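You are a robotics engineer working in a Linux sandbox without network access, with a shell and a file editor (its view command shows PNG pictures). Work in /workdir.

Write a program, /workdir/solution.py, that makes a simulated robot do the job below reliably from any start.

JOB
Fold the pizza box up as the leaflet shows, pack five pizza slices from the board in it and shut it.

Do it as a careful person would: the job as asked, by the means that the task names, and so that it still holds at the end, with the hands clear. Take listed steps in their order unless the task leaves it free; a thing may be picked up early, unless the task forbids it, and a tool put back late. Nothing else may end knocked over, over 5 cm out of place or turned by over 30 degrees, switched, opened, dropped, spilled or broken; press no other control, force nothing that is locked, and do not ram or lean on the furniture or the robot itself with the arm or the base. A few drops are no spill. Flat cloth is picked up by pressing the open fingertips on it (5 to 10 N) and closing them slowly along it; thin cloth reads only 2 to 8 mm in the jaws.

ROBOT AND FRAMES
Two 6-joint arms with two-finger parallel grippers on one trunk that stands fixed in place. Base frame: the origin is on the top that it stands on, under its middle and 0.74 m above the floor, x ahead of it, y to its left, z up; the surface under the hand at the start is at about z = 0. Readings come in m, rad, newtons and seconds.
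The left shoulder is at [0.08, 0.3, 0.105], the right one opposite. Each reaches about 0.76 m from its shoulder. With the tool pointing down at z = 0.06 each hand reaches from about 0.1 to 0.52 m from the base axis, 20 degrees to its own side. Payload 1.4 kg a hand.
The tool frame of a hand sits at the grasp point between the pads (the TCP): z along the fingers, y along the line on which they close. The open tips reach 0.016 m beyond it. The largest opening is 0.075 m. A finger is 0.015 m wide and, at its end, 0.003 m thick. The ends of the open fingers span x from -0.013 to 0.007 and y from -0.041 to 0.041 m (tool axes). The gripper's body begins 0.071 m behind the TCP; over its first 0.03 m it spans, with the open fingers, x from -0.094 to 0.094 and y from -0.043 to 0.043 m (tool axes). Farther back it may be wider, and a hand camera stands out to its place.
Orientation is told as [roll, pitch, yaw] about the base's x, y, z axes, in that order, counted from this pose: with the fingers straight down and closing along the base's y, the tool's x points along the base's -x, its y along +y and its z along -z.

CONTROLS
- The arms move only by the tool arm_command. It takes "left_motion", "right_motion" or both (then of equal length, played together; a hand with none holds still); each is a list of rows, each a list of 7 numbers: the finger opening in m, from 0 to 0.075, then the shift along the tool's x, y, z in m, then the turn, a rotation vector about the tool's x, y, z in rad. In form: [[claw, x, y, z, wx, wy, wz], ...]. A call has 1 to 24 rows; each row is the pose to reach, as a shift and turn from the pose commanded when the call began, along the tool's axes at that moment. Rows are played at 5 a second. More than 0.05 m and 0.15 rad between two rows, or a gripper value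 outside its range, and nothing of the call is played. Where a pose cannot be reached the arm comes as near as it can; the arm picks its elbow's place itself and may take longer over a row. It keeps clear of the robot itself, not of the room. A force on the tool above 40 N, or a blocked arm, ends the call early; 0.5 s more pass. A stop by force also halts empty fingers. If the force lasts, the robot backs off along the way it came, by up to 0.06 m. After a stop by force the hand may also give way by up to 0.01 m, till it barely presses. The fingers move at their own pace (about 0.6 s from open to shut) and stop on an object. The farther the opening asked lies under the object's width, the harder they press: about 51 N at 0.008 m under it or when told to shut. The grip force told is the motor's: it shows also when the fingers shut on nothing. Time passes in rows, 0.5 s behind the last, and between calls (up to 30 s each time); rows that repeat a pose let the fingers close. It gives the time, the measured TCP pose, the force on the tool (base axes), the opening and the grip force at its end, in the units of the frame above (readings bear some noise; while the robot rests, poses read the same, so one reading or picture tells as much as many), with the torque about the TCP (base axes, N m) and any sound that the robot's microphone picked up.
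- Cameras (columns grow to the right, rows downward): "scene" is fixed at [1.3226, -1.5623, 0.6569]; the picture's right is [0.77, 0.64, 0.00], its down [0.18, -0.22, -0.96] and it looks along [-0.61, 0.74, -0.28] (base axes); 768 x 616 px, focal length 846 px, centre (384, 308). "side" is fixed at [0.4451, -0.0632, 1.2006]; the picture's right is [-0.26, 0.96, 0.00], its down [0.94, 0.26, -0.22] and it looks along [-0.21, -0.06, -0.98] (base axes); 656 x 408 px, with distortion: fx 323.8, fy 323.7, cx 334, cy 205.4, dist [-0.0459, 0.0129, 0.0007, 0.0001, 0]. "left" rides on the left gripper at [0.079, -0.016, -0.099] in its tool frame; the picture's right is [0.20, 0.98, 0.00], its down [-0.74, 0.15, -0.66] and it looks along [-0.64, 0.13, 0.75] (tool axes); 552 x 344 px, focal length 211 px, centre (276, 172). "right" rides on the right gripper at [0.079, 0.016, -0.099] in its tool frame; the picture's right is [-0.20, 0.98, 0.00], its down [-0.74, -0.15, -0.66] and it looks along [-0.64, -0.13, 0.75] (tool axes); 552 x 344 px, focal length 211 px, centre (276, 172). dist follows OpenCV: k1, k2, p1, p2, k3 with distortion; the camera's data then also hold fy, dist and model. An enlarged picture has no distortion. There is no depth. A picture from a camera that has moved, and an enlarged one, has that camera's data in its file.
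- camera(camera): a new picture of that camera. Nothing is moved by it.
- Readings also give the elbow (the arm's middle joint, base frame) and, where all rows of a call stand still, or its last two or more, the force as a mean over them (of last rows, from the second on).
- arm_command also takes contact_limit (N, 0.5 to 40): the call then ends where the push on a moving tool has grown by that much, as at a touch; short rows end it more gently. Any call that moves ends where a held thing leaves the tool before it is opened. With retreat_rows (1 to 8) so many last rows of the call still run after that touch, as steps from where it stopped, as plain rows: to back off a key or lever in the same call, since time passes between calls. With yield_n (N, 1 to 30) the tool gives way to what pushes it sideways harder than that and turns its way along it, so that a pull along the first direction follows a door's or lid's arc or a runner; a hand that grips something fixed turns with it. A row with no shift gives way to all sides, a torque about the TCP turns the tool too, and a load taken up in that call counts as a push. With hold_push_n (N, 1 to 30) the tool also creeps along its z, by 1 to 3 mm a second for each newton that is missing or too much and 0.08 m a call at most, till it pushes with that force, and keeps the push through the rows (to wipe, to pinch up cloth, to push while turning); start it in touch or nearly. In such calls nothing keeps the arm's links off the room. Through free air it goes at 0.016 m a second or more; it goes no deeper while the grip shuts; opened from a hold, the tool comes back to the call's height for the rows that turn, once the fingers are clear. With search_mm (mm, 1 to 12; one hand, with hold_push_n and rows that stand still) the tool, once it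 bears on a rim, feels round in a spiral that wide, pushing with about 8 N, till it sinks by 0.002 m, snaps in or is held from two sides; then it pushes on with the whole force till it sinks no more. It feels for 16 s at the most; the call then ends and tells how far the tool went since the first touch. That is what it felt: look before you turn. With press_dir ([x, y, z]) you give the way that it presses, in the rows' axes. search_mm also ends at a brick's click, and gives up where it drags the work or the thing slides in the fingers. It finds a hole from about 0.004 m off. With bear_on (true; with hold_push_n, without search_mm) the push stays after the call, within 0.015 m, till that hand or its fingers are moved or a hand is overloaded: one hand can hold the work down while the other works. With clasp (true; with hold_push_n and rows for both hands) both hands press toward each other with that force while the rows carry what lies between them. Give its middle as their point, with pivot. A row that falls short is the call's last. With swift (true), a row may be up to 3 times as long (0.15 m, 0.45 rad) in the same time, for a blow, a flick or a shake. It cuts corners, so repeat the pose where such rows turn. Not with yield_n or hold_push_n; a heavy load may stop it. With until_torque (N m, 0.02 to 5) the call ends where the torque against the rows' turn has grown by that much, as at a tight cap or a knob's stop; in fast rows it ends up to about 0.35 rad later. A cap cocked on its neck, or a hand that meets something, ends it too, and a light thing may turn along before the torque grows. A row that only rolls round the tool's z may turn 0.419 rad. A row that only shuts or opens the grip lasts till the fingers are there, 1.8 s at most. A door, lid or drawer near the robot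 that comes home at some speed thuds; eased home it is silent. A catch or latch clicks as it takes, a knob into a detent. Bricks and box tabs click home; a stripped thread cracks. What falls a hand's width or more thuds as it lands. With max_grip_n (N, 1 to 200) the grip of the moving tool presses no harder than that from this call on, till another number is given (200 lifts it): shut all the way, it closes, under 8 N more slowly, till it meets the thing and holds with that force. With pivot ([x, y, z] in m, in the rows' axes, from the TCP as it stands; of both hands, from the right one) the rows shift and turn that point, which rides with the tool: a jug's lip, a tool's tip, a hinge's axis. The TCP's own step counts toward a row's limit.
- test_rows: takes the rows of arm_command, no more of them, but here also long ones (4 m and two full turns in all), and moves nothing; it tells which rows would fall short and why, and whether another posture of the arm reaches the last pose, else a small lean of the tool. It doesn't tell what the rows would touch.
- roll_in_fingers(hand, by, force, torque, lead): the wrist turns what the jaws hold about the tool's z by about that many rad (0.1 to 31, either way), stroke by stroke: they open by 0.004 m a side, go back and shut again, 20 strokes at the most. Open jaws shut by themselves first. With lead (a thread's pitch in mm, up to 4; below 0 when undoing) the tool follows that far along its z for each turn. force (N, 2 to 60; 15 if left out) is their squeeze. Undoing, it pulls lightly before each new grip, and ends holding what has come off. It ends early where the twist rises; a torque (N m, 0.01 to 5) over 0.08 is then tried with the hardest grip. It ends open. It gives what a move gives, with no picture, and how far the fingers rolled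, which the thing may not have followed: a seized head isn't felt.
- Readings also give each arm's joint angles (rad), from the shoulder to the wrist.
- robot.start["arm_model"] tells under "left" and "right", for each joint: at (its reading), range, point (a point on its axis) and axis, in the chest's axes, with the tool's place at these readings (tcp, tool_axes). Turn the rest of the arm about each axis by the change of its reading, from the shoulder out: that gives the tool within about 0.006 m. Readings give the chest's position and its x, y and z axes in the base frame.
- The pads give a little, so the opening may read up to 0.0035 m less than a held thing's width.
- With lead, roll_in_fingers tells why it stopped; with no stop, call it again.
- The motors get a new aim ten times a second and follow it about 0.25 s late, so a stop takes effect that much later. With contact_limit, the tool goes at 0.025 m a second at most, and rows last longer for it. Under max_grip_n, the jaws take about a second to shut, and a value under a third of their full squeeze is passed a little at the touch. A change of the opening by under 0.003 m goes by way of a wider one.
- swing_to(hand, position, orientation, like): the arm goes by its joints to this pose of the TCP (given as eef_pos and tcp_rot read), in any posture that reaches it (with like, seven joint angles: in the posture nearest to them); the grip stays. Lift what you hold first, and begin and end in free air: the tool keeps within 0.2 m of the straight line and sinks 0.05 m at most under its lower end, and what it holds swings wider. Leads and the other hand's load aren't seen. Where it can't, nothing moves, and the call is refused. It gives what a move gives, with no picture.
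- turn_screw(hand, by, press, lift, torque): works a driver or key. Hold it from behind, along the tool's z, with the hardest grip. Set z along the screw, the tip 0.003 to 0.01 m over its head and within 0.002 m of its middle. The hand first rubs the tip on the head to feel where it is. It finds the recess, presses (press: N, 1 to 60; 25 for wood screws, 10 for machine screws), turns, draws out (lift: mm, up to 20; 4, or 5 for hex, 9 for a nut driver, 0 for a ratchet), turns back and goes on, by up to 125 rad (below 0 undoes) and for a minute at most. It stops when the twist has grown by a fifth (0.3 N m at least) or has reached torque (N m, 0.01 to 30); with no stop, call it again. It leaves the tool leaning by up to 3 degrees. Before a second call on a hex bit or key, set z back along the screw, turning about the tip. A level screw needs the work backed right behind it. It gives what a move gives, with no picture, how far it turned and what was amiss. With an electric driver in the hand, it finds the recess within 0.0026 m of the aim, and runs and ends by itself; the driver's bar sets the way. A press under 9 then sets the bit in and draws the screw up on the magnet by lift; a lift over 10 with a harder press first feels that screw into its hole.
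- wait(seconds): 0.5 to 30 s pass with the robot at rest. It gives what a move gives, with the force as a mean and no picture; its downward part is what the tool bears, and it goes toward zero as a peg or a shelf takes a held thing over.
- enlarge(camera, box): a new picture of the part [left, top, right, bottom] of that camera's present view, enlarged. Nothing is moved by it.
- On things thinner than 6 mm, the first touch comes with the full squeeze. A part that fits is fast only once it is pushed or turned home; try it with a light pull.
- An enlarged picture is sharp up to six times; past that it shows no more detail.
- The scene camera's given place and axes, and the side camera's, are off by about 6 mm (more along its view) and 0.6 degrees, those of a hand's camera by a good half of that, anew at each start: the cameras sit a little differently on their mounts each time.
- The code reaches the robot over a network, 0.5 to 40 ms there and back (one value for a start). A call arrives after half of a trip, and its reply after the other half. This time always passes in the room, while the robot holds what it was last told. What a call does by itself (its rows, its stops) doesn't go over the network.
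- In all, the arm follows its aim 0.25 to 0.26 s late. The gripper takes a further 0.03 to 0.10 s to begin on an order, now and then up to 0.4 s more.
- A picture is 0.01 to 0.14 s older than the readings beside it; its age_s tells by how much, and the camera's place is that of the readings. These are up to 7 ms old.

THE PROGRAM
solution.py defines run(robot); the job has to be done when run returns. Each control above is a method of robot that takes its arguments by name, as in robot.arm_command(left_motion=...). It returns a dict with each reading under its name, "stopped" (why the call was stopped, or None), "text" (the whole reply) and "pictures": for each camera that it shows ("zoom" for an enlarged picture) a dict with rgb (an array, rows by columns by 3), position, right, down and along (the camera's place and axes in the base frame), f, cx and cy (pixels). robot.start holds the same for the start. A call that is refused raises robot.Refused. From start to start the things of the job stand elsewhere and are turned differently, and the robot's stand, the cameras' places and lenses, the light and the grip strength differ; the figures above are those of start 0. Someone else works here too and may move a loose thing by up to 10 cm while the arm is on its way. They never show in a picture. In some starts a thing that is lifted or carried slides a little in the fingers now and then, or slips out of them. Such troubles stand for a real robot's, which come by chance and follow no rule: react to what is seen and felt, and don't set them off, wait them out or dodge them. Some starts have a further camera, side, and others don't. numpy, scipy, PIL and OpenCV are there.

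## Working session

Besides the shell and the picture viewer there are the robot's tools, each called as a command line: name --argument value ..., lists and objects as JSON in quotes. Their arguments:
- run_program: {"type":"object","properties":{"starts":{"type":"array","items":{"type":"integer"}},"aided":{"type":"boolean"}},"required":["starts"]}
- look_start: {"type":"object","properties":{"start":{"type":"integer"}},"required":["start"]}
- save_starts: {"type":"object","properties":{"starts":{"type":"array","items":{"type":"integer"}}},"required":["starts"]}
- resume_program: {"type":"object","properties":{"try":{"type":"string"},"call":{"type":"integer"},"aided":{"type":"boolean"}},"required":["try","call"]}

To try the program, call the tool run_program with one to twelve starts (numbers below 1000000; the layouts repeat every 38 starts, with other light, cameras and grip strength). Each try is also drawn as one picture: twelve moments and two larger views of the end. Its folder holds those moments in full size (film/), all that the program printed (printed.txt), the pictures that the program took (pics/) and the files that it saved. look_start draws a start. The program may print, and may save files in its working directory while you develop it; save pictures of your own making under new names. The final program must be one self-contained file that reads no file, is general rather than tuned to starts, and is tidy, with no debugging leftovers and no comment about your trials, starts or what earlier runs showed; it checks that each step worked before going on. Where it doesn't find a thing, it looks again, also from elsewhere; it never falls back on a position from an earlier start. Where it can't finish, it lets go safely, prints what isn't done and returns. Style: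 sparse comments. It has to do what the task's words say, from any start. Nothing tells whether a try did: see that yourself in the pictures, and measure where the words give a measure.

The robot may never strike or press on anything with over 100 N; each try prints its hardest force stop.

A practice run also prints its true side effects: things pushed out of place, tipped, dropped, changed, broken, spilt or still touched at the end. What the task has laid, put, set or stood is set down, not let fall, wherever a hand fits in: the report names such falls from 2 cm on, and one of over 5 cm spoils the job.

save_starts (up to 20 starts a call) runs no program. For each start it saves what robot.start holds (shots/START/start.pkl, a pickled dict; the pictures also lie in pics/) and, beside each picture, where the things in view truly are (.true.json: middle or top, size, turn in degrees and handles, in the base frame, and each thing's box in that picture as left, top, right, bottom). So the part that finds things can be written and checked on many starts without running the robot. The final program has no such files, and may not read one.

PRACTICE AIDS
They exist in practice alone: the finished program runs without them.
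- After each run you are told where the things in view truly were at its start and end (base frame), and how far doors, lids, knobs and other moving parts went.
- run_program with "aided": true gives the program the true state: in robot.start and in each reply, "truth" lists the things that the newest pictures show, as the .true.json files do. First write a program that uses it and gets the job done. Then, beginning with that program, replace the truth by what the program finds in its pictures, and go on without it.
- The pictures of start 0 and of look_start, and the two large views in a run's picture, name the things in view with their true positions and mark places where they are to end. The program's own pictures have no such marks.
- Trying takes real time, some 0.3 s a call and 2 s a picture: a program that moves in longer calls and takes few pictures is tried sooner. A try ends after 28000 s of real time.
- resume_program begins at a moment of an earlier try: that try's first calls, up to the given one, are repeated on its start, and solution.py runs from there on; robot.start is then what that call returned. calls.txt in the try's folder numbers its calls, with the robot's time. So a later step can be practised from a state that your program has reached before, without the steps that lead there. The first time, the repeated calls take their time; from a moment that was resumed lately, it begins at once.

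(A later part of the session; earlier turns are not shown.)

```bash
cd /workdir && cat src/ops.py
```

```text
# The ways to work the card, all in the box's frame. Angles are in degrees here.
WIDTH = {'side': 0.0492, 'wing': 0.0411, 'flap': 0.0413, 'inner': 0.0537}
PLACES = {'side': (0, -0.04, 0.04), 'wing': (-0.215, -0.235, -0.195), 'flap': (0, -0.04, 0.04, -0.08, 0.08),
          'inner': (0, -0.035, 0.035, -0.07, 0.07)}


def kind(name):
    return name.rstrip('+-')


def sign(name):
    return -1 if name[-1] == '-' else 1


def frames_at(angles):
    return panel_frames({name: rad(a) for name, a in angles.items()})


def span(a, b, step):
    return np.linspace(a, b, 2 + int(abs(b - a) / step))


def toward(angle):
    return vec(math.cos(rad(angle)), 0, math.sin(rad(angle)))


def behind(edge, spot, normal):
    """Where a fingertip has to be to bear on a panel at the spot, or with its pad on the panel's edge."""
    return spot - max(0, (spot - edge) @ normal) * normal


class Move:
    """Steps played in one go, which leave these angles. With feel, a touch-down. With aside, the other hand's fingertips go to
    these places (x, z). With pinches, card has to be in the jaws at the end. With till, a stop by force is borne, and the moves
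    `again` follow till the readings pass that test."""

    def __init__(self, *steps, feel=None, aside=(), pinches=False, leaves=None, till=None, again=(), **options):
        self.steps, self.feel, self.aside, self.leaves, self.options = steps, feel, aside, leaves or {}, options
        self.pinches, self.till, self.again = pinches, till, again


class Way:
    """One way to do a job: its moves, what speaks against it, the spots that need the table under them, and the card's sweep."""

    def __init__(self, *moves, cost=0.0, ground=(), sweep=(), hands=HANDS, pitch=None):
        self.hands, self.pitch = hands, pitch
        self.moves, self.cost, self.ground, self.sweep = moves, cost, np.reshape(ground, (-1, 3)), np.reshape(sweep, (-1, 4))
        self.steps = [s for m in moves for s in m.steps]
        self.Ts = np.array([s.T for s in self.steps])
        self.spans = np.array([s.span for s in self.steps])


def outline_balls(angles, names, radius):
    frames = frames_at(angles)
    points = [apply(frames[n], np.insert(MARK_XY[MARK_PANEL == NAMES.index(n)][::4], 2, 0, 1)) for n in names]
    return np.insert(np.vstack(points), 3, radius, 1)


@functools.cache
def panel_sweep(name):
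    names = [n + name[-1] for n in ('ear', 'heel')] if kind(name) == 'side' else [name]
    return np.vstack([outline_balls({name: a}, names, 0.002) for a in (30, 60, 100, 140)])


class Crease:
    """A place on a crease that lies on the table, with one fingertip inside of it and one outside."""

    def __init__(self, name, s, flip):
        panel = PANELS['rim' if name == 'inner' else name]
        self.along, self.out = panel['axis'], np.cross(Z, panel['axis'])
        self.point = panel['point'] * (1, 1, 0) + s * np.abs(self.along)
        self.width, self.flip = WIDTH[kind(name)], flip

    def step(self, inside, roll, width, jaw=None, press=0, lift=0.0, push=0):
        anchor = self.point - inside * self.out + (THICK + lift) * Z
        R = turn(self.along, rad(roll)) @ axes(-Z, self.flip * self.out)
        return Step(tip_pose(anchor, R, -self.flip * width / 2), width if jaw is None else jaw, -press * Z - push * self.out, anchor, width)

    def across(self, inside, roll, bite):
        s = min(0.99, (inside * math.sin(rad(roll)) + bite) / self.width)
        return inside * math.cos(rad(roll)) + self.width * math.sqrt(1 - s * s)


def lever(name, s, flip, rest, dip, top=48):
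    """One fingertip pins the card inside the crease; the other squeezes the panel's edge and rolls it up."""
    c = Crease(name, s, flip)
    bite = c.width * math.sin(rad(max(0, rest)))
    inside = min(0.028, 0.07 - c.width * math.cos(rad(rest)))
    first = np.interp(rest, (3, 12), (-dip, -0.5))
    press, grip = (OPT.get('press', 25), OPT.get('grip', 16)) if rest < 12 else (22, 13)

    def rolled(roll):
        r = max(0, roll)
        return c.step(inside, roll, c.across(inside, roll, bite), 0, press * np.interp(r, (4, 20, 48), (1, 0.72, 0.6)), 0.003 * math.sin(rad(r)), 6 - r / 10)

    last = c.across(inside, top, bite)
    return Way(Move(c.step(inside, first, OPEN, lift=0.02 + bite)),
               Move(c.step(inside, first, OPEN), feel=(0, -flip * OPEN / 2, TIP)),
               Move(c.step(inside, first, OPEN, press=press)),
               Move(rolled(first), rest=2, max_grip_n=grip),
               Move(*map(rolled, np.r_[np.arange(first, 9, OPT.get('rate', 3))[1:], np.linspace(9, top, OPT.get('late', 7))]), rest=1),
               Move(c.step(inside, top, last, OPEN, 3), c.step(inside, top - 10, OPEN, lift=0.004), c.step(inside, 15, OPEN, lift=0.01),
                    c.step(0.01, 0, OPEN, lift=0.06)),
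               cost=abs(dip - 3.3) / 4, ground=[c.point - inside * c.out, c.point + c.width * c.out], sweep=panel_sweep(name))


def press_over(name, s, flip, rest, top, roll):
    """One fingertip pins the card; the other presses a raised panel nearly flat, so that it springs back to upright."""
    c = Crease(name, s, flip)
    inside = min(c.width - 0.006, 0.067 - c.width * math.cos(rad(rest)))
    most = min(top, roll + deg(math.acos((OPT.get('spare', 0.0) - inside * math.cos(rad(roll))) / c.width)))
    bite = c.width * math.sin(rad(rest))
    first, last = c.across(inside, roll, bite), inside * math.sin(rad(most)) / math.sin(rad(most - roll)) + 0.001

    def at(r, width, press):
        return c.step(inside, r, width, press=press, lift=0.003 * math.sin(rad(r)))

    return Way(Move(c.step(inside, 0, OPEN, lift=0.02 + bite)),
               Move(c.step(inside, 0, OPEN), feel=(0, -flip * OPEN / 2, TIP)),
               Move(at(0, c.across(inside, 0, bite), 12), *[at(r, c.across(inside, r, bite), 18 - r / 8) for r in span(0, roll, 7)[1:]],
                    *[at(roll, w, 12) for w in span(first, last, 0.005)[1:]], max_grip_n=OPT.get('crush', 25), rest=OPT.get('linger', 24)),
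               Move(*[at(roll * (1 - k), last + k * (0.066 - last), 6) for k in np.linspace(0, 1, 10)[1:]],
                    c.step(inside - 0.008, 0, OPEN, lift=0.005), c.step(inside - 0.008, 0, OPEN, lift=c.width + 0.012),
                    leaves={name: sprung(most - 14)}),
               cost=(top - most) / 20 + roll / 100, ground=[c.point - inside * c.out], sweep=panel_sweep(name))


def flatten(name, s, flip, rest, top):
    """One fingertip pins the card beyond a raised panel's reach; the other lays the panel flat, so that it springs back to square."""
    c = Crease(name, s, flip)
    inside = min(c.width + 0.004, 0.068 - c.width * math.cos(rad(rest)))

    def outer(angle, share):
        return vec(inside, 0, -THICK / 2) + THICK / 2 * toward(angle - 90) + share * c.width * toward(angle)

    def at(angle, press, share=1.0):
        roll = share * min(deg(math.atan2(*outer(a, 0.7)[::-2])) for a in (angle, angle - 25))
        tip = outer(angle, 0) @ toward(angle - 90) / math.sin(rad(angle - roll))
        return c.step(inside, roll, max(tip, outer(angle, 1) @ toward(roll)), press=press, lift=0.003 * math.sin(rad(roll)))

    return Way(Move(c.step(inside, 0, OPEN, lift=0.015 + c.width)),
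               Move(c.step(inside, 0, OPEN), feel=(0, -flip * OPEN / 2, TIP)),
               Move(*[at(rest, 14, k) for k in (0, 0.5)], *[at(a, np.interp(a, (120, 165), (14, 20))) for a in span(rest, top, 7)],
                    max_grip_n=30, rest=5),
               Move(*[at(a, 8) for a in span(top, 75, 15)[1:]], at(70, 4, 0.5), c.step(inside - 0.008, 0, OPEN, lift=0.005),
                    c.step(inside - 0.008, 0, OPEN, lift=c.width + 0.012), leaves={name: sprung(top)}),
               ground=[c.point - inside * c.out], sweep=panel_sweep(name))


def sprung(angle):
    """Where a crease comes to rest after it was bent this far."""
    return 0.59 * (angle - 15)


def turn_ear(name, flip, lean, side, now, top):
    """Pinches an ear from above and turns it in past square, so that it springs back to square."""
    end, out = np.sign(PANELS[name]['point'][0]), sign(name)
    R = turn(Z, rad(lean)) @ axes(-out * Y, flip * Z)
    grip = tip_pose(vec(end * (0.1198 if R[0, 0] * end > 0 else 0.1108), out * 0.161, THICK / 2), R)

    def at(angle, jaw=0.0, lift=0.0, wall=np.clip(side, 78, 82)):
        T = frames_at({'side' + name[-1]: wall, name: angle})[name] @ grip
        return Step(shifted(T, -lift * T[:3, 2]), jaw, span=max(jaw, THICK))

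    rest = max(now, 0.55 * top)
    return Way(Move(at(now, 0.04, 0.035, side)),
               Move(at(now, 0.04, 0, side), rest=1),
               Move(at(now, 0, 0, side), rest=4, max_grip_n=OPT.get('pinch', 40), pinches=True),
               Move(*map(at, span(now, top, 8)), rest=OPT.get('dwell', 6), leaves={name: top}),
               Move(*map(at, span(top, rest, 8)[1:]), at(rest, 0.025), at(rest, 0.025), at(rest, 0.025, 0.04), leaves={name: rest}),
               cost=abs(lean) / 40)


FINGER_EDGE = np.vstack([np.linspace((x0, 0, 0), (x1, 0, -0.048), 25) for x0, x1 in ((0.0065, 0.007), (-0.004, -0.052))])


def tuck(name, flip, pitch, side, now, top):
    """The inner finger sweeps an ear round. Then the jaws squeeze it against its side wall, so that it springs back to square."""
    end, out = np.sign(PANELS[name]['point'][0]), sign(name)
    R = turn(Y, rad(pitch)) @ axes(-Z, flip * out * Y)
    edge = FINGER_EDGE @ R.T
    lead = (-end * edge[edge[:, 2] < 0.019, 0]).max()
    arm, wall, first = 0.03, 0.1265 + 0.042 * math.cos(rad(side)), min(now, 75) - 25

    def at(ahead, inner, outer, lift=0.0, push=0.0):
        tip = vec(end * (0.0758 + ahead + lead), out * inner, 0.028 + lift)
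        return Step(tip_pose(tip, R, -flip * (outer - inner) / 2), outer - inner, -out * push * Y)

    def sweep(e, lift=0.0, hinge=None):
        radius = np.interp(e, (0, 60, 115), (0.044 - 0.6 * lead, 0.042, arm))
        hinge = hinge or np.interp(e, (first, first + 35, 115), (wall + 0.008, 0.131, 0.128))
        c, s = math.cos(rad(e)), math.sin(rad(e))
        inner = hinge - radius * s
        outer = max(inner + 0.02, np.interp(e, (95, 125), (wall + 0.013, 0.134)))
        return at(radius * c + 0.0015 * s, inner, outer, lift, np.interp(e, (5, 25, 50, 75), (0, 2, 2, 0)) * (now < 20))

    jaw = THICK + arm * math.tan(rad(180 - top))
    squeeze = [at(-arm, 0.106 + k * (0.022 - jaw), 0.132 - 0.004 * k) for k in np.linspace(0, 1, 4)]
    return Way(Move(sweep(first, 0.036)),
               Move(sweep(first), *map(sweep, span(first, 125, 11)[1:]), squeeze[0], pace=0.015, rest=1, max_grip_n=OPT.get('nip', 15)),
               Move(*squeeze[1:], rest=7, leaves={name: top}),
               Move(at(-arm, 0.104, wall + 0.01), at(-arm, 0.1, wall + 0.014), *map(sweep, (100, 80)), sweep(62, 0, wall + 0.008),
                    sweep(62, 0.036, wall + 0.008), pace=0.018, leaves={name: sprung(top)}),
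               cost=0.8 + abs(pitch) / 50 + 60 * (lead - 0.007))


def wall_spot(front, curl, reach, s):
    """A spot on the outside of the inner wall."""
    bend = min(0.85 * curl, 45 + curl / 4)
    return apply(frames_at({'front': front, 'rim': bend, 'inner': curl - bend})['inner'], (0.1348 + reach, s, 0))


def raise_front(s, flip, front, curl, tilt):
    """The shut fingers scoop the inner wall's edge up and swing it on round the front wall's crease."""
    R = axes(toward(270 - tilt), flip * toward(-tilt))

    def step(tip, push=0, up=0):
        return Step(tip_pose(tip, R, -flip * 0.003), 0, -push * X + up * Z)

    def swung(by):
        crease = vec(0.079, s, 0)
        return crease + turn(-Y, rad(by)) @ (tips[-1] - crease)

    edge, most = wall_spot(front, curl, 0.047, s), OPT.get('swing', 38)
    start = vec(edge[0] + 0.014, s, max(0.006 * math.sin(rad(tilt)), edge[2] - 0.022))
    tips = np.array([wall_spot(front + k * (41 - front), curl + k * max(0, 35 - curl), 0.047, s) for k in np.linspace(0, 1, 9)]) - (0.003, 0, 0.02)
    tips[:, 2] = np.maximum(tips[:, 2], start[2] + 0.001)
    return Way(Move(step(start + 0.04 * toward(90 - tilt) + 0.02 * Z)),
               Move(step(start), feel=(0, flip * 0.003, TIP) if start[2] < 0.0031 else None),
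               Move(step(start + 0.001 * Z), *[step(tip, 5, 4 - k / 2) for k, tip in enumerate(tips)], pace=0.01, rest=1),
               Move(*[step(swung(by), 5) for by in span(0, most, 6)[1:]], pace=0.01, rest=6),
               Move(*[step(swung(by), max(0, by / 8)) for by in span(most, -10, 12)[1:]], step(swung(-10) + 0.035 * X + 0.01 * Z),
                    step(swung(-10) + 0.04 * X + 0.04 * Z), pace=0.02, leaves={'front': 35}),
               cost=(30 - tilt) / 30, ground=[vec(0.07, s, 0), start])


def lock_front(s, flip, front, curl, tilt):
    """The leading fingertip pushes the front wall against the held side and rides the inner wall over and down.
    Then the jaws pinch both walls and work the tabs over the floor till they click."""
    def step(tip, tilt, width, push=0, press=0, jaw=None):
        R = axes(toward(270 - tilt), flip * toward(-tilt))
        return Step(tip_pose(tip, R, -flip * width / 2), width if jaw is None else jaw, -push * X - press * Z, tip, width)

    def spot(f, c, reach=None):
        root, tip = wall_spot(f, c, 0, s), wall_spot(f, c, reach or np.interp(c, (100, 135), (0.03, 0.04)), s)
        return root + (tip - root) * (min(1, (0.077 - root[2]) / (tip[2] - root[2])) if tip[2] > 0.077 else 1)

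    def pushing(f, off=0.0):
        lean = np.interp(f, (60, 88), (tilt, 0))
        tip = behind(wall_spot(f, curl, 0.048, s), spot(f, curl, 0.03 - 0.012 * bent), toward(193 - lean)) + (0.003 + off) * toward(90 * bent)
        return step(tip, lean, wide, *((0, 0) if off else (np.interp(f, (front, 90), (1, 5)) + 3 * bent, 12 * bent)))

    def folding(c, f=90):
        c = max(c, curl + 12 * bent)
        tip, lean = spot(f, c) + np.interp(c, (60, 90), (0.002, 0)) * X, np.interp(c, (110, 150), (0, -5))
        width = min(wide, np.interp(c, (80, 100, 130), (0.06, 0.02, 0)) + (vec(0.0805, s, 0.052) - tip) @ toward(-lean))
        push = np.interp(c, (60, 120), (5, 3)) * np.interp(f, (85, 90), (0, 1))
        return step(tip, lean, width, push, np.interp(c, (min(curl, 55), 60, 120, 160), (2, 10, 10, 4)))

    def yields(limit):
        return lambda reply, hand: reply[hand + '_force'][2] < limit and not reply['stopped']

    def astride(z):
        return step(home - 0.012 * X + z * Z, 0, 0.034)

    def pinch(lean=0, press=0):
        return step(home, lean, 0.01, 2, press, 0)

    def rock(press, grip):
        return Move(*[pinch(lean, press) for lean in (0, -15, -15, 5, 5, -15, -15, 5, 5, 0)], rest=1, max_grip_n=grip)

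    nearly, home = front > 75 and curl > 150, spot(90, 180)
    wide, bent, curl = 0.056, np.interp(curl, (55, 90), (0, 1)), min(curl, 120)
    front = min(front - 12 * (1 - bent), 55 + 25 * bent)
    start = pushing(front, 0.022)
    sweep = [(*wall_spot(90, c, 0.05, v), 0.006) for c in range(0, 180, 15) for v in np.linspace(-0.12, 0.12, 17)]
    down = [folding(c) for c in span(100, 135, 6)[1:]]
    ease = [folding(76, 88), folding(76, 88), *[folding(c, 85) for c in (76, 84, 92, 92, 80, 80, 88, 96, 100, 100)]]
    folds = [Move(astride(0.06)), Move(astride(0), rest=1)] if nearly else [
        Move(Step(shifted(start.T, 0.04 * Z), wide)),
        Move(start, rest=1),
        Move(*map(pushing, span(front, 90, 6)), pace=0.008, rest=2, max_grip_n=200),
        Move(*map(folding, span(min(curl + 5, 70), 75, 6)), pace=0.005, rest=1),
        Move(*map(folding, (80, 84, 88, 92, 92, 80, 80, 88, 96, 96, 84, 84, 92, 96, 100)), pace=0.005, rest=2,
             till=yields(18), again=[Move(*ease, pace=0.008, rest=2)] * 3),
        Move(*down, rest=1, till=yields(20), again=[Move(*ease, *down, pace=0.012, rest=1)] * 3),
        Move(*map(folding, span(135, 160, 7)[1:]), rest=1)]
    return Way(*folds,
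               Move(pinch(-5), rest=5, till=lambda reply, hand: reply['clicks'] >= 2,
                    again=[rock(0, 200), rock(8, 14), rock(0, 30), rock(10, 8), rock(10, 200), rock(8, 14)]),
               Move(pinch(), *map(astride, (0, 0, 0, 0.06)), max_grip_n=200),
               cost=(20 - tilt) / 30 + abs(s) * 5, ground=[vec(0.07, s, 0)], sweep=sweep)


# Where each slice is lowered across the box, and where it is then slid to, up to its neighbour.
BERTHS = [(-0.078, -0.086), (-0.022, -0.044), (0.02, -0.002), (0.064, 0.04), (0.091, 0.083)]
PITCHES = (0, 15, -15, 28, -28)


def slice_grip(pitch, flip):
    return tip_pose(vec(0, 0, 0.009), axes(-Z, flip * X) @ turn(Y, rad(pitch)))


def lay_slice(berth, pitch, flip, hands):
    """Slides a slice up to the last one with the fingertips just above that, and lets it settle."""
    def at(v, lift, jaw=0.0):
        return Step(pose((-0.003, v, THICK + lift), turn(Z, math.pi / 2)) @ slice_grip(pitch, flip), jaw, span=max(jaw, 0.038))

    (first, last), low = BERTHS[berth], 0.012 if berth else 0.001
    return Way(Move(at(first, 0.07)),
               Move(at(first, 0.028), rest=1),
               Move(at(first, low), at(first, low), at(last, low), pace=0.006, rest=2),
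               Move(*[at(last, low, 0.048)] * 3, at(last, 0.04, 0.048), at(last, 0.07, 0.048), pace=0.015),
               cost=abs(pitch) / 40, ground=[vec(0, last, 0)], hands=hands, pitch=pitch)


def lid_angles(total, rest=(0, 0)):
    """How the back wall's crease and the lid's share a turn, from where they rest."""
    lid = max(total - 89, rest[1] + 12 * np.clip((total - sum(rest)) / (101 - rest[0]), 0, 1) ** 2)
    return {'back': total - lid, 'lid': lid}


@functools.cache
def lid_sweep(top):
    return np.vstack([outline_balls({**lid_angles(total), 'flap': 65, 'wing+': 88, 'wing-': 88}, ('lid', 'flap', 'wing+', 'wing-'), 0.002)
                      for total in span(12, top, 8)])


def raise_lid(wing, flip, first, top, pitches):
    """Pinches a wing lightly, so that it can turn in the fingers, and raises the back wall and the lid by it."""
    def at(total, jaw=0, back=0.0):
        pin = apply(frames_at({**lid_angles(total), wing: 93})[wing], (-0.213, sign(wing) * 0.15, THICK / 2))
        up = toward(90 - np.interp(total, (0, top), pitches))
        return Step(tip_pose(pin + (back - 0.009) * up, axes(-up + 0.05 * sign(wing) * Y, flip * Y)), jaw)

    rest = max(first, 0.5 * (top - 25))
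    return Way(Move(at(first, 0.04, 0.04)),
               Move(at(first, 0.04), rest=1),
               Move(at(first), rest=4, max_grip_n=15, pinches=True),
               Move(*map(at, span(first, top, 6)[1:]), rest=6, leaves=lid_angles(top)),
               Move(*map(at, span(top, rest, 8)[1:]), at(rest, 0.036), at(rest, 0.036), at(rest, 0.036, 0.05), leaves={'back': rest, 'lid': 0}),
               cost=(95 - top) / 25 + abs(pitches[0]) / 100, sweep=lid_sweep(top))


# The fingertips that keep the box from sliding while the lid is swung over, and their way from there round the flap (x, z).
STOP = (0.0845, 0.03)
STEER = [(0.105, 0.035), (0.108, 0.09), (0.088, 0.083), (0.074, 0.074), (0.064, 0.071), (0.056, 0.07)]


def shut_lid(s, flip, rest, tilts, lean):
    """The rear finger swings the lid over; the other hand steers the flap in behind the front wall."""
    def lid_spot(total, reach):
        return apply(frames_at(lid_angles(total, rest))['lid'], (-0.1282 - reach, s, 0))

    def pushing(total, force=2, off=0.0):
        tilt = np.interp(total, (40, 100, 150), tilts)
        R = turn(X, -flip * rad(lean)) @ turn(Y, -rad(tilt)) @ axes(-Z, flip * X)
        # The flap's tip must stay short of the front finger, or the lid wedges between the jaws.
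        most = (0.061 - 0.041 * toward(110 - total) @ toward(tilt)) / max(0.1, toward(180 - total) @ toward(tilt))
        reach = max(0.1495 - most, np.interp(total - rest[1], (60, 92, 160), (0.123, 0.088, 0.112)))
        rear = behind(lid_spot(total, 0.1495), lid_spot(total, reach), toward(tilt))
        rear -= np.interp(total, (0, 60), (0.012, 0)) * Z
        rear += max(0, 0.004 - rear[2]) * Z + off * toward(np.interp(total, (90, 150), (180, 110)))
        return Step(tip_pose(rear, R, -flip * OPEN / 2), OPEN, force * toward(90 - total), rear)

    first = min(sum(rest), 150)
    near = pushing(first, 0, 0.022)
    free = min(Space(card_slabs(np.eye(4), {**{n: rad(a) for n, a in lid_angles(t, rest).items()}, 'flap': 1.1}))
               .clearance(hand_balls(pushing(t).T, OPEN)[FINGERS:]).min() for t in span(max(first, 60), 160, 15))
    return Way(Move(Step(shifted(near.T, -0.05 * near.T[:3, 2]), OPEN)),
               Move(near, rest=1),
               Move(*map(pushing, span(first, max(first, 120), 6)), pace=0.018, leaves=lid_angles(120)),
               Move(*[pushing(t, 3) for t in span(max(first, 120), OPT.get('ajar', 159), 5)[1:]], pace=0.01, rest=2),
               Move(aside=STEER, pace=0.008, rest=2),
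               Move(pushing(167, 5), pace=0.004, rest=2),
               Move(aside=[(0.075, 0.072), (0.115, 0.085)], pace=0.012),
               Move(pushing(174, 9), pushing(180, OPT.get('home', 12)), pace=0.004, rest=OPT.get('stay', 15)),
               Move(pushing(180, 0), pushing(180, 0, 0.012), pace=0.003, rest=2),
               Move(pushing(180, 0, 0.06), leaves=lid_angles(180)),
               cost=abs(lean) / 40 + abs(s) * 5 + (25 - tilts[1]) / 40 + (100 * max(0, 0.015 - free) if free > 0.004 else np.inf),
               sweep=lid_sweep(160))
```

```bash
cd /workdir && python3 brief.py 047 0 2 3 5 8 9 10 12 14 17 19 44 | python3 -c "
import sys,re
for l in sys.stdin:
    l=l.rstrip()
    if l.startswith('=='): print(l); continue
    print(re.sub(r'\s+',' ',l))
"
```

```text
== start0  {limit: 1400, linger: 45}
85 pry side+ r: | 98 pry side- r: | 113 pry side- r: side-28 | 127 pry side- r: side-106>50 | 140 pry side+ r: side+56>31 | 156 pry side+ r: side+12 | 169 pry side+ r: side+84>43 | 184 press side+ r: side+142>84 | 204 drag | 233 press side- r: side-141>83 | 263 crack ear+ r: ear+155>84 | 293 crack heel+ r: heel+160>87 | 312 drag side+90 | 339 crack heel- r: side+84,heel-119>62 | 362 tuck heel- r: heel-168>89 | 374 crack ear- r: ear-89>46 | 388 tuck ear- r: ear-146>79,side-87>78 | 400 drag side+90 | 425 tuck ear- r: side+84,ear-160>88 | 448 pry inner r: rim17 | 468 raise front l: front72>35,inner13>3,rim48>23 | 490 drag side-89 | 516 lock front l: ear+98>90,front90,inner100,rim95>81 | 556 pry flap r: flap17 | 578 pry flap r: flap86>44 | 591 press flap r: flap123>71 | 612 pry wing- r: wing-19 | 632 pry wing- r: SNAG(45 N) | 644 press wing- r: wing-159>95 | 667 drag | 695 pry wing+ r: wing+26 | 710 press flap r: flap157>93 | 734 drag | 754 drag | 773 pry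 wing+ r: SNAG(46 N) | 791 press wing+ r: wing+162>97 | 813 drag | 839 raise lid r: back21 | 876 pack0 slice r: | 904 pack1 slice r: | 936 pack2 slice r: | 968 pack3 slice r: | 998 drag | 1018 pack4 slice l: | 1041 shut lid r: SNAG(42 N) L4 [back:48~41 flap:89~74 lid:36~45] lid79,flap112>74 | 1108 shut lid r: [flap:71~86] back41,lid94,flap99>86 | DONE | real 2057 sim 1157 cpu 209
== start2  {no_side: 1, limit: 1400}
86 pry side+ r: side+16 | 99 pry side+ r: side+85>42 | 112 pry side- r: side-22 | 126 pry side- r: side-108>53 | 138 press side+ r: side+141>82 | 156 press side- r: side-144>84 | 175 drag side+90 | 203 crack heel- r: side+82,heel-119>62 | 234 tuck heel- r: heel-171>90 | 246 crack ear- r: ear-89>46 | 260 tuck ear- r: ear-144>79 | 275 tuck ear- r: ear-159>88 | 294 drag side+90 | 326 crack heel+ r: side+82,heel+159>87 | 357 crack ear+ r: ear+154>84 | 384 pry inner r: rim18 | 402 drag side-90 | 425 raise front l: side-84,front70>34,inner11>2,rim44>21 | 449 drag | 472 drag | 495 lock front l: ear+98>90,front90,inner100,rim92>81,side+89 | 534 pry wing- r: wing-9 | 550 pry wing- r: wing-94>46 | 563 pry flap r: flap23 | 578 pry flap r: flap112>54 | 591 press flap r: flap135>77 | 607 press wing- r: wing-155>90 | 627 drag | 660 pry wing+ r: wing+10 | 678 pry wing+ r: wing+81>41 | 690 press wing+ r: wing+153>89 | 706 drag | 728 drag | 751 flatt wing- r: wing-169>96 | 764 flatt wing+ r: wing+168>94 | 778 raise lid r: back60>20 | 817 pack0 slice r: | 840 pack1 slice r: | 860 pack2 slice l: | 888 pack3 slice l: | 914 pack4 slice l: | 945 drag | 969 shut lid r: L4 [flap:73~86] lid94,flap103>86 | DONE | real 1800 sim 1039 cpu 193
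== start3  {limit: 1400}
86 pry side- l: | 101 pry side- l: side-54>29 | 114 pry side- l: SNAG(43 N) | 128 press side- l: side-141>82 | 146 drag side-90 | 178 pry side+ l: side-82,side+18 | 192 pry side+ l: side+88>44 | 206 press side+ l: side+142>82 | 224 crack heel+ r: heel+160>87 | 252 crack ear- l: ear-120>63 | 278 tuck ear- l: ear-155>83 | 308 crack heel- l: heel-89>46 | 340 tuck heel- l: heel-168>92 | 354 drag side+90 | 385 crack ear+ l: side+83>81,ear+155>85 | 414 pry inner l: rim17 | 431 raise front l: front68>33,inner11>2,rim45>22 | 455 lock front l: [back:5~-1] side-90,ear+98>90,ear-89,front91>88,inner93,rim97>88,side+90 | 493 drag | 518 pry wing- r: | 533 pry wing- r: wing-28 | 547 pry wing- r: wing-115>57 | 562 pry flap l: flap14 | 584 pry flap l: flap86>43 | 598 press flap l: flap157>91 | 617 press wing- r: wing-153>89 | 640 drag | 656 pry wing+ r: L4 wing+22 | 697 pry wing+ r: wing+110>54 | 714 press wing+ r: wing+155>90 | 733 drag | 749 flatt wing- r: wing-169>96 | 764 drag | 791 drag | 813 flatt wing+ r: wing+168>96 | 832 drag | 854 raise lid l: back51>17 | 886 pack0 slice l: | 907 pack1 slice l: | 929 pack2 slice l: | 970 pack3 slice l: | 1012 pack4 slice l: | 1032 shut lid r: L4 [back:83~45 flap:91~72 lid:70~24] err 1,-8,17 lid92>67,flap113>91 | 1106 shut lid r: SNAG(the box is not where it w) L2 [flap:94~88 wing+:90~96] back45,flap71,lid24 | 1136 shut lid r: [lid:85~92 wing+:90~137] flap88,lid107>92,wing+169>137,wing-163 | 1178 drag SNAG(no wall to drag the box b) | 1178 shut lid r: SNAG(the box is not where it w) L4 [back:101~13 flap:50~91 lid:18~48 wing+:90~101 wing-:93~101] | 1221 press flap r: SNAG(the box is not where it w) L3 [back:94~7 flap:107~63 wing+:90~101 wing-:93~101] | 1258 shut lid r: SNAG(the box is not where it w) back7,flap63,lid20,wing+101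,wing-101 | 1294 shut lid r: SNAG(41 N) L2 [wing+:90~101] flap77,lid106,wing+162,wing-162 | 1341 drag back19,lid60,wing+101 | 1368 shut lid r: flap90,lid111,wing+166 | STUCK OUT OF TIME | real 2773 sim 1405 cpu 374
== start5  {no_side: 1, limit: 1400}
79 pry side- l: | 93 pry side+ l: | 109 pry side- l: side-26 | 123 pry side+ l: side+30 | 138 pry side+ l: side+136>66 | 150 flatt side+ l: side+137>77 | 165 flatt side+ l: side+135>79 | 180 flatt side+ l: side+135>80 | 195 drag side+90 | 225 pry side- l: side+80,side-96>47 | 238 press side- l: side-141>82 | 254 crack ear+ l: side+90>81,ear+154>84 | 288 crack heel- r: heel-119>62 | 314 tuck heel- r: heel-169>91 | 326 drag side-89 | 352 crack ear- l: side-82,ear-155>84 | 380 drag side+90 | 406 crack heel+ r: side+80,heel+119>62 | 431 tuck heel+ r: heel+167>88 | 444 pry inner l: rim17 | 461 raise front l: front66>32,inner11>2,rim42>20 | 485 lock front l: side+88,ear+94>90,ear-98>90,front89,inner99,rim90>82,side-88 | 523 drag | 542 pry wing- r: wing-12 | 555 pry wing- r: wing-87>42 | 567 press wing- r: wing-121>69 | 584 flatt wing- r: wing-158>87 | 598 drag | 616 pry flap l: | 633 pry flap l: flap67>36 | 646 press flap l: flap157>90 | 662 drag | 682 pry wing+ r: wing+20 | 697 pry wing+ r: wing+92>45 | 708 press wing+ r: wing+123>70 | 725 flatt wing+ r: wing+161>88 | 739 drag | 768 drag | 789 flatt wing+ r: wing+164>94 | 809 flatt wing- r: wing-168>94 | 823 drag | 853 raise lid l: back57>20 | 882 pack0 slice l: SNAG(no slice in the fingers) | 920 pack0 slice l: | 942 pack1 slice l: | 972 pack2 slice l: SNAG(the slice is not where it) | 978 pack2 slice l: | 1008 pack3 slice l: | 1060 pack4 slice l: | 1086 drag | 1112 shut lid l: L4 [flap:73~91] lid92>67,flap116>90 | 1203 shut lid l: SNAG(48 N) back41,lid62>60,flap130,heel+112 |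 STUCK the box was lost from sight | real 2723 sim 1374 cpu 380
== start8  {no_side: 1, limit: 1400}
106 pry side- r: | 120 pry side- r: side-16 | 132 pry side- r: side-84>40 | 146 press side- r: side-141>81 | 163 drag side-90 | 193 drag | 220 pry side+ r: SNAG(40 N) side-82 | 229 pry side+ r: side+20 | 242 pry side+ r: side+88>42 | 253 press side+ r: side+141>82 | 271 crack heel- l: heel-160>87 | 298 crack ear- l: ear-155>84 | 318 crack ear+ r: ear+153>84 | 343 crack heel+ r: heel+89>46 | 359 tuck heel+ r: heel+161>86 | 379 drag side-90 | 405 pry inner r: side-82,rim17 | 422 raise front l: L2 front75>37,inner12>2,rim47>23 | 449 drag SNAG(no place for the box) | 449 drag SNAG(no place for the box) | 449 drag SNAG(no place for the box) | 449 drag SNAG(no place for the box) | STUCK the step "lock front" did not succeed | real 948 sim 481 cpu 125
== start9  {no_side: 1, limit: 1400, linger: 45}
90 pry side- r: | 108 pry side- r: side-22 | 122 pry side- r: SNAG(43 N) | 134 press side- r: side-140>83 | 157 drag side-90 | 191 pry side+ r: side-83 | 205 pry side+ r: side+52>32 | 217 pry side+ r: side+136>68 | 231 flatt side+ r: side+140>78 | 244 flatt side+ r: side+141>82 | 258 crack heel- l: heel-160>87 | 285 crack ear- l: ear-155>84 | 314 crack ear+ r: ear+155>84 | 341 crack heel+ r: heel+89>46 | 357 tuck heel+ r: heel+155>84 | 378 drag side-90 | 406 pry inner r: side-84 | 422 pry inner r: rim11 | 435 pry inner r: inner10>1,rim49>24 | 447 tuck heel+ r: heel+164>92 | 471 drag | 497 raise front l: front73>20,rim48>27 | 522 raise front l: front75>20,rim43>29 | 534 raise front l: front74>36,rim43>29 | 546 drag SNAG(no place for the box) | 546 drag side-90 | 593 lock front r: SNAG(the card does not yield) L4 ear+102>92,ear-102>92,front90,inner100,rim59,side+86 | 683 lock front r: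 SNAG(the card does not yield) [inner:12~36 rim:32~11] ear+86>85,ear-86>85,front74>66,inner84,rim33>25 | 755 lock front r: SNAG(42 N) SNAG(the card does not yield) L4 [inner:19~50 rim:41~14] front62>10,inner103,rim43,side+69,side-74 | 837 drag SNAG(no place for the box) | 837 drag SNAG(no place for the box) | 837 drag SNAG(no place for the box) | STUCK the step "raise front" did not succeed | real 1642 sim 837 cpu 207
== start10  {no_side: 1, limit: 1400, linger: 45}
71 pry side- l: | 88 pry side- l: side-50>23 | 100 pry side- l: [side-:24~44] side-91>44 | 116 pry side- l: side-136>68 | 130 flatt side- l: side-136>76 | 145 flatt side- l: side-140>81 | 159 drag side-90 | 195 drag | 219 pry side+ l: side-81,side+6 | 237 pry side+ l: side+62>33 | 249 press side+ l: side+140>83 | 270 drag side-90 | 288 crack heel+ l: side-81,heel+160>87 | 317 crack ear+ r: ear+119>62 | 344 drag side-90 | 369 crack heel- r: side-81,heel-160>87 | 407 crack ear- r: ear-155>84 | 426 tuck ear+ l: ear+151>82 | 457 pry inner r: rim19 | 476 drag side+89 | 499 raise front l: side+83>81,front71>34,inner11>2,rim46>23 | 524 lock front l: [back:5~-1] side-90,ear+98>91,ear-91,front91,inner98,rim96>83,side+90 | 562 pry wing- r: | 579 pry wing- r: wing-67>36 | 592 press wing- r: wing-156>93 | 615 drag | 636 drag | 658 pry wing+ l: SNAG(40 N) | 671 pry wing+ l: wing+23 | 684 pry wing+ l: wing+101>49 | 696 press wing+ l: wing+146>86 | 717 drag | 744 pry flap l: flap16 | 761 pry flap l: flap88>42 | 772 press flap l: flap148>86 | 793 flatt wing+ l: wing+168>96 | 809 raise lid r: back52>18 | 882 pack0 slice l: | 915 pack1 slice l: | 947 pack2 slice l: SNAG(no free path) | 977 pack2 slice l: | 1003 pack3 slice l: SNAG(no free path) | 1034 pack3 slice l: SNAG(no free path) | 1079 pack3 slice l: | 1134 pack4 slice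 l: SNAG(the slice is not where it) | 1150 pack4 slice l: | 1180 drag | 1207 shut lid l: lid88>64,flap110>36 | STUCK the box was lost from sight | real 2719 sim 1390 cpu 381
== start12  {limit: 1400}
85 pry side- r: side-8 | 98 pry side- r: side-64>34 | 110 pry side+ r: side+21 | 126 pry side- r: side-137>68 | 142 flatt side- r: side-140>78 | 155 flatt side- r: side-138>80 | 169 flatt side- r: side-141>82 | 184 drag side-90 | 214 drag | 238 pry side+ r: side-83,side+93>45 | 251 press side+ r: side+142>82 | 267 crack heel- l: heel-160>87 | 294 crack ear- l: ear-155>84 | 314 crack ear+ r: ear+154>84 | 348 crack heel+ r: heel+89>46 | 364 tuck heel+ r: heel+146>79 | 384 tuck heel+ r: heel+160>88 | 406 drag side-90 | 433 pry inner r: side-83,rim16 | 449 pry inner r: rim56>29 | 462 raise front l: front31>14,rim54>29 | 484 raise front l: front39>20,rim48>23 | 497 raise front l: front74>36,rim45>30 | 515 drag side-89 | 550 lock front l: side+89,ear-98>90,front90,inner100,rim97>81 | 601 pry flap r: | 619 pry flap r: flap86>42 | 639 pry wing- r: wing-28 | 657 press flap r: flap152>88 | 677 pry wing- r: wing-120>60 | 693 flatt wing- r: wing-168>92 | 708 drag | 737 pry wing+ r: wing+8 | 757 pry wing+ r: wing+89>43 | 770 press wing+ r: wing+161>94 | 786 drag | 809 drag | 833 raise lid r: back61>21 | 877 pack0 slice r: | 902 pack1 slice r: | 922 pack2 slice r: | 947 pack3 slice r: | 972 pack4 slice l: | 998 shut lid r: L4 lid93>66,flap114>89 | 1068 shut lid r: SNAG(no free path) L4 back42,lid49 | 1134 shut lid r: SNAG(47 N) L4 [back:69~52 flap:44~89 lid:31~56] lid63>61,back66,flap123,wing-88>86,heel-114 | 1246 drag [flap:46~88] back51,flap89 | 1294 shut lid r: SNAG(42 N) flap131,back68 | STUCK OUT OF TIME | real 2822 sim 1425 cpu 402
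== start14  {limit: 1400, linger: 45}
93 pry side- l: SNAG(40 N) | 104 pry side- l: | 118 pry side- l: side-16 | 131 pry side- l: side-84>42 | 145 press side- l: side-141>84 | 167 drag side-90 | 202 pry side+ l: side-84 | 225 pry side+ l: SNAG(40 N) | 239 pry side+ l: side+53>27 | 256 pry side+ l: SNAG(40 N) side+0 | 266 pry side+ l: side+58>36 | 281 press side+ l: side+15 | 306 pry side+ l: | 318 drag SNAG(no place for the box) | 318 pry side+ l: side+57>36 | 342 press side+ l: SNAG(40 N) | 356 press side+ l: side+22 | 379 pry side+ l: SNAG(40 N) side+0 | 387 pry side+ l: side+18 | 399 pry side+ l: side+84>33 | 411 press side+ l: side+132>77 | 432 flatt side+ l: side+140>81 | 447 crack heel+ r: heel+119>62 | 476 tuck heel+ r: heel+168>89 | 492 crack ear+ r: ear+89>46 | 508 tuck ear+ r: ear+154>83 | 544 drag side+90 | 572 crack heel- l: side+82,heel-161>88 | 600 drag side-90 | 628 crack ear- r: side-84>82,ear-89>46 | 656 tuck ear- r: ear-154>83 | 684 drag side-90 | 712 pry inner r: side-84,rim14 | 729 pry inner r: inner10>0,rim52>25 | 743 raise front r: front71>34,rim50>26 | 764 lock front r: side-88,ear+100>90,ear-89,front91,inner98,rim97>83,side+89 | 802 pry wing+ l: | 821 pry wing+ l: wing+36 | 836 press wing+ l: wing+158>94 | 858 drag | 890 pry wing- r: wing-13 | 905 pry wing- r: wing-40 | 920 pry flap r: flap9 | 936 pry flap r: flap72>39 | 948 press wing- r: L2 wing-110>77 | 981 flatt wing- r: wing-171>94 | 1003 press flap r: flap159>95 | 1027 raise lid r: back61>20 | 1064 pack0 slice l: SNAG(stopped in row 18 (left h) | 1102 pack0 slice l: | 1126 pack1 slice l: | 1155 pack2 slice l: SNAG(the slice is not where it) | 1168 pack2 slice l: | 1193 pack3 slice l: | 1221 pack4 slice l: | 1247 shut lid r: L4 [back:77~33 lid:70~44] err 104,-8,-42 lid88>64,flap111>38 | 1319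 shut lid r: SNAG(the box is not where it w) back40,lid36 | STUCK OUT OF TIME | real 2778 sim 1407 cpu 306
== start17  {limit: 1400}
102 pry side+ r: | 115 pry side- r: | 129 pry side- r: side-58>31 | 143 pry side- r: side-130>63 | 157 flatt side- r: side-140>77 | 171 flatt side- r: side-141>82 | 187 pry side+ r: side+50>31 | 201 pry side+ r: side+117>56 | 214 press side+ r: side+144>84 | 232 crack heel- r: heel-119>62 | 258 crack ear- r: ear-89>46 | 274 tuck ear- r: ear-150>81 | 295 tuck heel- r: heel-160>88 | 309 drag | 348 crack heel+ r: side+84>82,heel+159>87 | 380 crack ear+ r: ear+155>84 | 406 pry inner r: rim17 | 426 raise front l: front75>37,inner12>3,rim48>23 | 449 drag side+90 | 474 lock front l: front90,side-89,ear+98>91,ear-90,inner101,rim96>80 | 516 pry flap r: flap11 | 540 pry flap r: flap85>41 | 553 pry wing- r: wing-23 | 569 pry wing- r: L2 wing-99>49 | 587 press flap r: flap156>90 | 605 press wing- r: wing-158>91 | 625 drag | 656 pry wing+ r: wing+7 | 675 pry wing+ r: wing+59>37 | 688 press wing+ r: wing+157>91 | 705 drag | 728 drag | 752 raise lid r: back60>20 | 783 drag SNAG(no place for the box) | 808 pack0 slice r: | 836 pack1 slice r: | 855 pack2 slice r: | 885 pack3 slice l: | 908 pack4 slice l: | 930 shut lid r: L4 [back:28~21 flap:85~91] lid92>65,flap120>90 | 1004 shut lid r: SNAG(43 N) L4 [back:71~28 flap:-2~101 lid:31~66] err 24,9,9 heel-114,wing-87>84 | 1069 shut lid r: SNAG(the box is not where it w) L4 [back:90~32 flap:93~104 lid:61~53] back28,flap101,wing+84 | 1131 drag SNAG(no wall to drag the box b) | 1131 shut lid r: SNAG(the box is not where it w) L4 [back:97~10 flap:93~71 lid:100~21] lid53 | DONE | real 2207 sim 1182 cpu 267
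== start19  {limit: 1400, linger: 45}
89 pry side+ r: | 103 pry side+ r: SNAG(40 N) | 112 pry side- r: SNAG(40 N) | 124 pry side+ r: side+54>29 | 138 pry side+ r: side+112>55 | 150 pry side- r: | 165 press side+ r: heel+-6,side+144>85 | 189 pry side- r: | 204 drag | 236 pry side- r: | 250 pry side- r: | 270 pry side- r: SNAG(40 N) | 284 pry side- r: side-29 | 303 flatt side+ r: [ear+:-0~-6 heel+:-0~-7] side+135>85 | 325 pry side- r: side-12 | 338 drag [ear+:-0~-6 heel+:-0~-7] | 360 pry side- r: side-65>36 | 374 press side- r: side-140>83 | 396 crack ear+ r: ear+154>84 | 425 crack heel+ r: heel+89>46 | 442 tuck heel+ r: heel+156>84 | 461 drag side-90 | 491 crack heel- r: side-83>81,heel-160>88 | 520 crack ear- r: ear-155>84 | 547 pry inner r: rim14 | 566 tuck heel+ r: heel+172>94 | 588 pry inner r: rim54>28 | 608 raise front l: front32>20,rim54>22 | 637 raise front l: front74>36,rim43>29 | 649 drag side-90 | 688 lock front l: ear+98>90,front90,inner99,rim95>81,side+89 | 732 pry wing- r: SNAG(40 N) | 745 pry flap r: | 770 pry wing- r: wing-17 | 787 pry wing- r: SNAG(48 N) | 801 press wing- r: wing-163>97 | 824 drag | 854 pry wing+ r: wing+25 | 873 pry wing+ r: wing+110>54 | 887 pry flap r: [wing-:90~97] flap67>31 | 903 press wing+ r: [wing-:90~97] wing+122>71 | 930 flatt wing+ r: wing+161>88 | 945 pry flap r: SNAG(44 N) flap46 | 960 press flap r: flap159>95 | 985 drag | 1008 drag | 1032 flatt wing+ r: L2 wing+172>98 | 1059 drag | 1088 raise lid r: back59>20 | 1130 pack0 slice r: | 1154 pack1 slice r: | 1172 pack2 slice l: | 1202 pack3 slice l: | 1232 pack4 slice l: | 1260 shut lid r: lid95>67,flap117>95,back88 | 1307 shut lid r: [flap:102~96] flap116>96,lid56,heel+88 | 1347 shut lid r: SNAG(42 N) lid63 | STUCK OUT OF TIME | real 2657 sim 1402 cpu 241
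== start44  {no_side: 1, limit: 1400, linger: 45}
74 pry side+ l: side+6 | 86 pry side+ l: side+54>33 | 98 pry side+ l: side+137>69 | 111 flatt side+ l: side+140>79 | 124 flatt side+ l: side+140>81 | 139 drag side+90 | 166 drag | 186 drag | 210 pry side- l: side+82,side-7 | 223 pry side- l: side-62>34 | 235 flatt side+ l: side+141>83 | 250 pry side- l: side-139>72 | 266 flatt side- l: side-137>78 | 280 flatt side- l: side-137>80 | 294 flatt side- l: side-139>81 | 308 crack heel+ r: heel+160>88 | 336 crack ear- l: ear-90>46 | 362 tuck ear- l: ear-155>83 | 394 crack heel- l: heel-89>45 | 410 tuck heel- l: heel-170>90,side-90>78 | 422 drag side+91 | 452 crack ear+ l: side+83,ear+155>84 | 478 pry inner l: rim17 | 495 raise front l: front68>33,inner12>2,rim45>22 | 518 lock front l: side+90,ear-102>90,front91,inner98,rim97>83,side-89 | 554 drag | 575 pry wing- r: wing-16 | 588 pry wing- r: wing-88>42 | 601 press wing- r: wing-146>86 | 623 flatt wing- r: wing-164>93 | 637 drag | 660 drag | 685 pry flap l: flap6 | 705 pry flap l: flap66>37 | 717 pry wing+ l: wing+7 | 733 pry wing+ l: wing+69>37 | 745 press wing+ l: wing+159>95 | 770 press flap l: flap155>92 | 794 drag | 818 raise lid r: back61>19 | 854 pack0 slice l: | 874 pack1 slice l: | 899 pack2 slice l: | 918 pack3 slice l: | 942 pack4 slice l: | 963 drag | 982 shut lid r: lid94>66,flap116>91 | 1030 shut lid r: SNAG(the box is not where it w) | 1046 shut lid r: SNAG(46 N) L4 [flap:78~93 lid:36~55] err 27,-17,3 lid62>60,flap116,heel-113 | 1126 drag SNAG(46 N) [flap:77~97 lid:39~45] | 1173 shut lid r: SNAG(the box is not where it w) L4 [back:60~25 flap:63~90 lid:100~34] back38,flap97,heel-90,inner84,lid45,rim95 | 1224 shut lid r: SNAG(the box is not where it w) L3 back25,flap90,lid34 | 1256 shut lid r: SNAG(40 N) L4 [back:58~48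 flap:106~93 lid:42~55] back36,lid62 | 1313 drag L2 [flap:106~93] back48,lid55 | 1352 shut lid l: SNAG(47 N) lid64>61,flap113,heel+110 | STUCK OUT OF TIME | real 2636 sim 1400 cpu 348
```

```bash
cd /workdir && cat seg.sh; for s in 2 12 19; do echo "=== $s"; ./seg.sh 047_start$s "# ('shut'" 30 | cut -c1-330; done
```

```text
#!/bin/bash
# seg.sh run pattern [nth]
awk -v p="$2" -v k="${3:-1}" '/^#/{f=0; if (index($0,p)) {n++; if (n==k) f=1}} f' runs/$1/log.txt | grep -v "TEXT" | sed -E 's/ cpu [0-9.]+//; s/stopped: stopped in //; s/the force on the tool passed its limit//; s/\(the readings.*//' | grep -v '^SNAG stopped' | cut -c1-130
=== 2
=== 12
=== 19
```

```bash
cd /workdir && cat src/jobs.py
```

```text
OPT = {}


BASE_SPOTS = [(u, v) for u in (-0.045, 0, 0.04) for v in (-0.07, 0, 0.07)]
LOCK_SPOTS = [(u, v) for u in (-0.048, -0.03, -0.005) for v in (-0.08, -0.04, 0, 0.04, 0.08)]
FLAT_SPOTS = BASE_SPOTS + [(u, v) for u in (-0.18, -0.105, 0.105, 0.155) for v in (-0.06, 0, 0.06)]


def crease_ways(make, name, *options):
    return lambda: [make(name, s, flip, *args) for s in PLACES[kind(name)] for flip in (1, -1) for args in options]


def pry_ways(name, now):
    return crease_ways(lever, name, *[(now, dip) for dip in ((3.3, 2.4, 4.2) if now < 4 else (3.3,))])


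def ear_ways(name, side, now, tops):
    def make():
        ways = [tuck(name, flip, pitch, side, now, tops[0] + {'ear': -6, 'heel': 8}[kind(name)]) for flip in (1, -1) for pitch in (0, 20, -20) if now >= 40]
        for flip, lean, top in itertools.product((1, -1), (0, 15, -15), tops):
            ways.append(turn_ear(name, flip, lean, side, now, top))
            ways[-1].cost += (tops[0] - top) / 40
        return ways
    return make


def front_ways(make, tilts, *args):
    return lambda: [make(s, flip, *args, tilt) for s in PLACES['inner'] for flip in (1, -1) for tilt in tilts]


def slice_ways(berth, picks):
    return lambda: [lay_slice(berth, pitch, flip, hands) for pitch in PITCHES for flip in (1, -1)
                    for hands in [[hand for hand in HANDS if (hand, pitch) in picks]] if hands]


def lid_ways(now):
    return lambda: [raise_lid(wing, flip, now, top, pitches) for wing in ('wing+', 'wing-') for flip, top, pitches in (
        (1, 95, (0, 55)), (1, 85, (0, 45)), (1, 85, (20, 45)), (1, 65, (0, 25)), (1, 65, (-15, 25)), (1, 65, (20, 25)),
        (-1, 65, (0, 50)), (-1, 65, (20, 50)))]


def shut_ways(rest):
    return lambda: [shut_lid(s, flip, rest, tilts, lean) for s in (0.02, -0.02, 0.05, -0.05, 0.075, -0.075) for flip in (1, -1)
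                    for tilts in ((28, 25, 20), (25, 10, 10), (22, 0, 0)) for lean in (0, 12, 25, -15)]


def coming_jobs(angles, latched, packed, picks):
    """What is left to do, in the leaflet's order, with the angles that each job is expected to meet."""
    a, jobs = dict(angles), []

    def add(name, rank, make, busy, *holds, **after):
        jobs.append(Job(name, rank, a, after, make, busy, holds, optional=name[0] in ('flatten', 'tuck') or name == ('raise', 'lid')))
        a.update(after)

    def raise_panel(name, rank, busy, enough, square=0):
        if a[name] < 33:
            add(('pry', name), rank, pry_ways(name, a[name]), busy, **{name: 45})
        if a[name] < enough:
            add(('press', name), rank, crease_ways(press_over, name, *[(a[name], 170, roll) for roll in (32, 40, 48)]), busy, **{name: 76})
        if a[name] < square:
            add(('flatten', name), rank, crease_ways(flatten, name, (a[name], OPT.get('top', 171))), busy, **{name: 91})

    if not latched:
        wall = ['front', 'rim', 'inner', 'ear+', 'ear-']
        for s in '+-':
            if max(a['ear' + s], a['heel' + s]) < 25:
                raise_panel('side' + s, 0, [n + s for n in ('side', 'ear', 'heel')], 60, OPT.get('square', 80))
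        for name in ('ear+', 'ear-', 'heel+', 'heel-'):
            busy = [n + name[-1] for n in ('side', kind(name))]
            enough, top = OPT.get(kind(name), {'ear': (79, 156), 'heel': (84, 161)}[kind(name)])
            if a[name] < 40:
                add(('crack', name), 1, ear_ways(name, a['side' + name[-1]], a[name], (top, 120, 90)), busy, FLAT_SPOTS, **{name: 55})
            if a[name] < enough:
                add(('tuck', name), 1, ear_ways(name, a['side' + name[-1]], a[name], (top + 4 * (a[name] > 0.95 * enough),)), busy, FLAT_SPOTS, **{name: 87})
        if a['front'] < 26:
            if a['front'] < 5 and a['rim'] + a['inner'] < OPT.get('curl', 17):
                add(('pry', 'inner'), 2, pry_ways('inner', a['rim'] + a['inner']), wall[:3], rim=22)
            add(('raise', 'front'), 3, front_ways(raise_front, (30, 20), a['front'], a['rim'] + a['inner']), wall, [p for p in BASE_SPOTS if p[0] >= 0], front=38, rim=25)
        add(('lock', 'front'), 3, front_ways(lock_front, (20, 8), a['front'], a['rim'] + a['inner']), wall, *OPT.get('lockhold', ('side', LOCK_SPOTS)),
            **dict.fromkeys(wall + ['side+', 'side-'], 90))
    if a['lid'] < 30:
        for name in ('wing+', 'wing-'):
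            raise_panel(name, 4, [name], 58, 87)
        raise_panel('flap', 4, ['flap'], 70)
    top = ['back', 'lid', 'flap', 'wing+', 'wing-']
    if a['back'] + a['lid'] < 12:
        add(('raise', 'lid'), 5, lid_ways(a['back'] + a['lid']), top, [p for p in BASE_SPOTS if p[0] <= 0], back=25)
    for berth, pick in enumerate(picks, packed):
        jobs.append(Job((f'pack{berth}', 'slice'), 6, a, {}, slice_ways(berth, pick), picks=pick))
    if a['back'] + a['lid'] < 174:
        add(('shut', 'lid'), 7, shut_ways((a['back'], a['lid'])), top + ['front', 'rim', 'inner'], 'stop', back=90, lid=90)
    return jobs


def ready_jobs(jobs):
    first = {}
    for job in jobs:
        if job.rank == jobs[0].rank:
            first.setdefault(job.name[1], job)
    return list(first.values())
```

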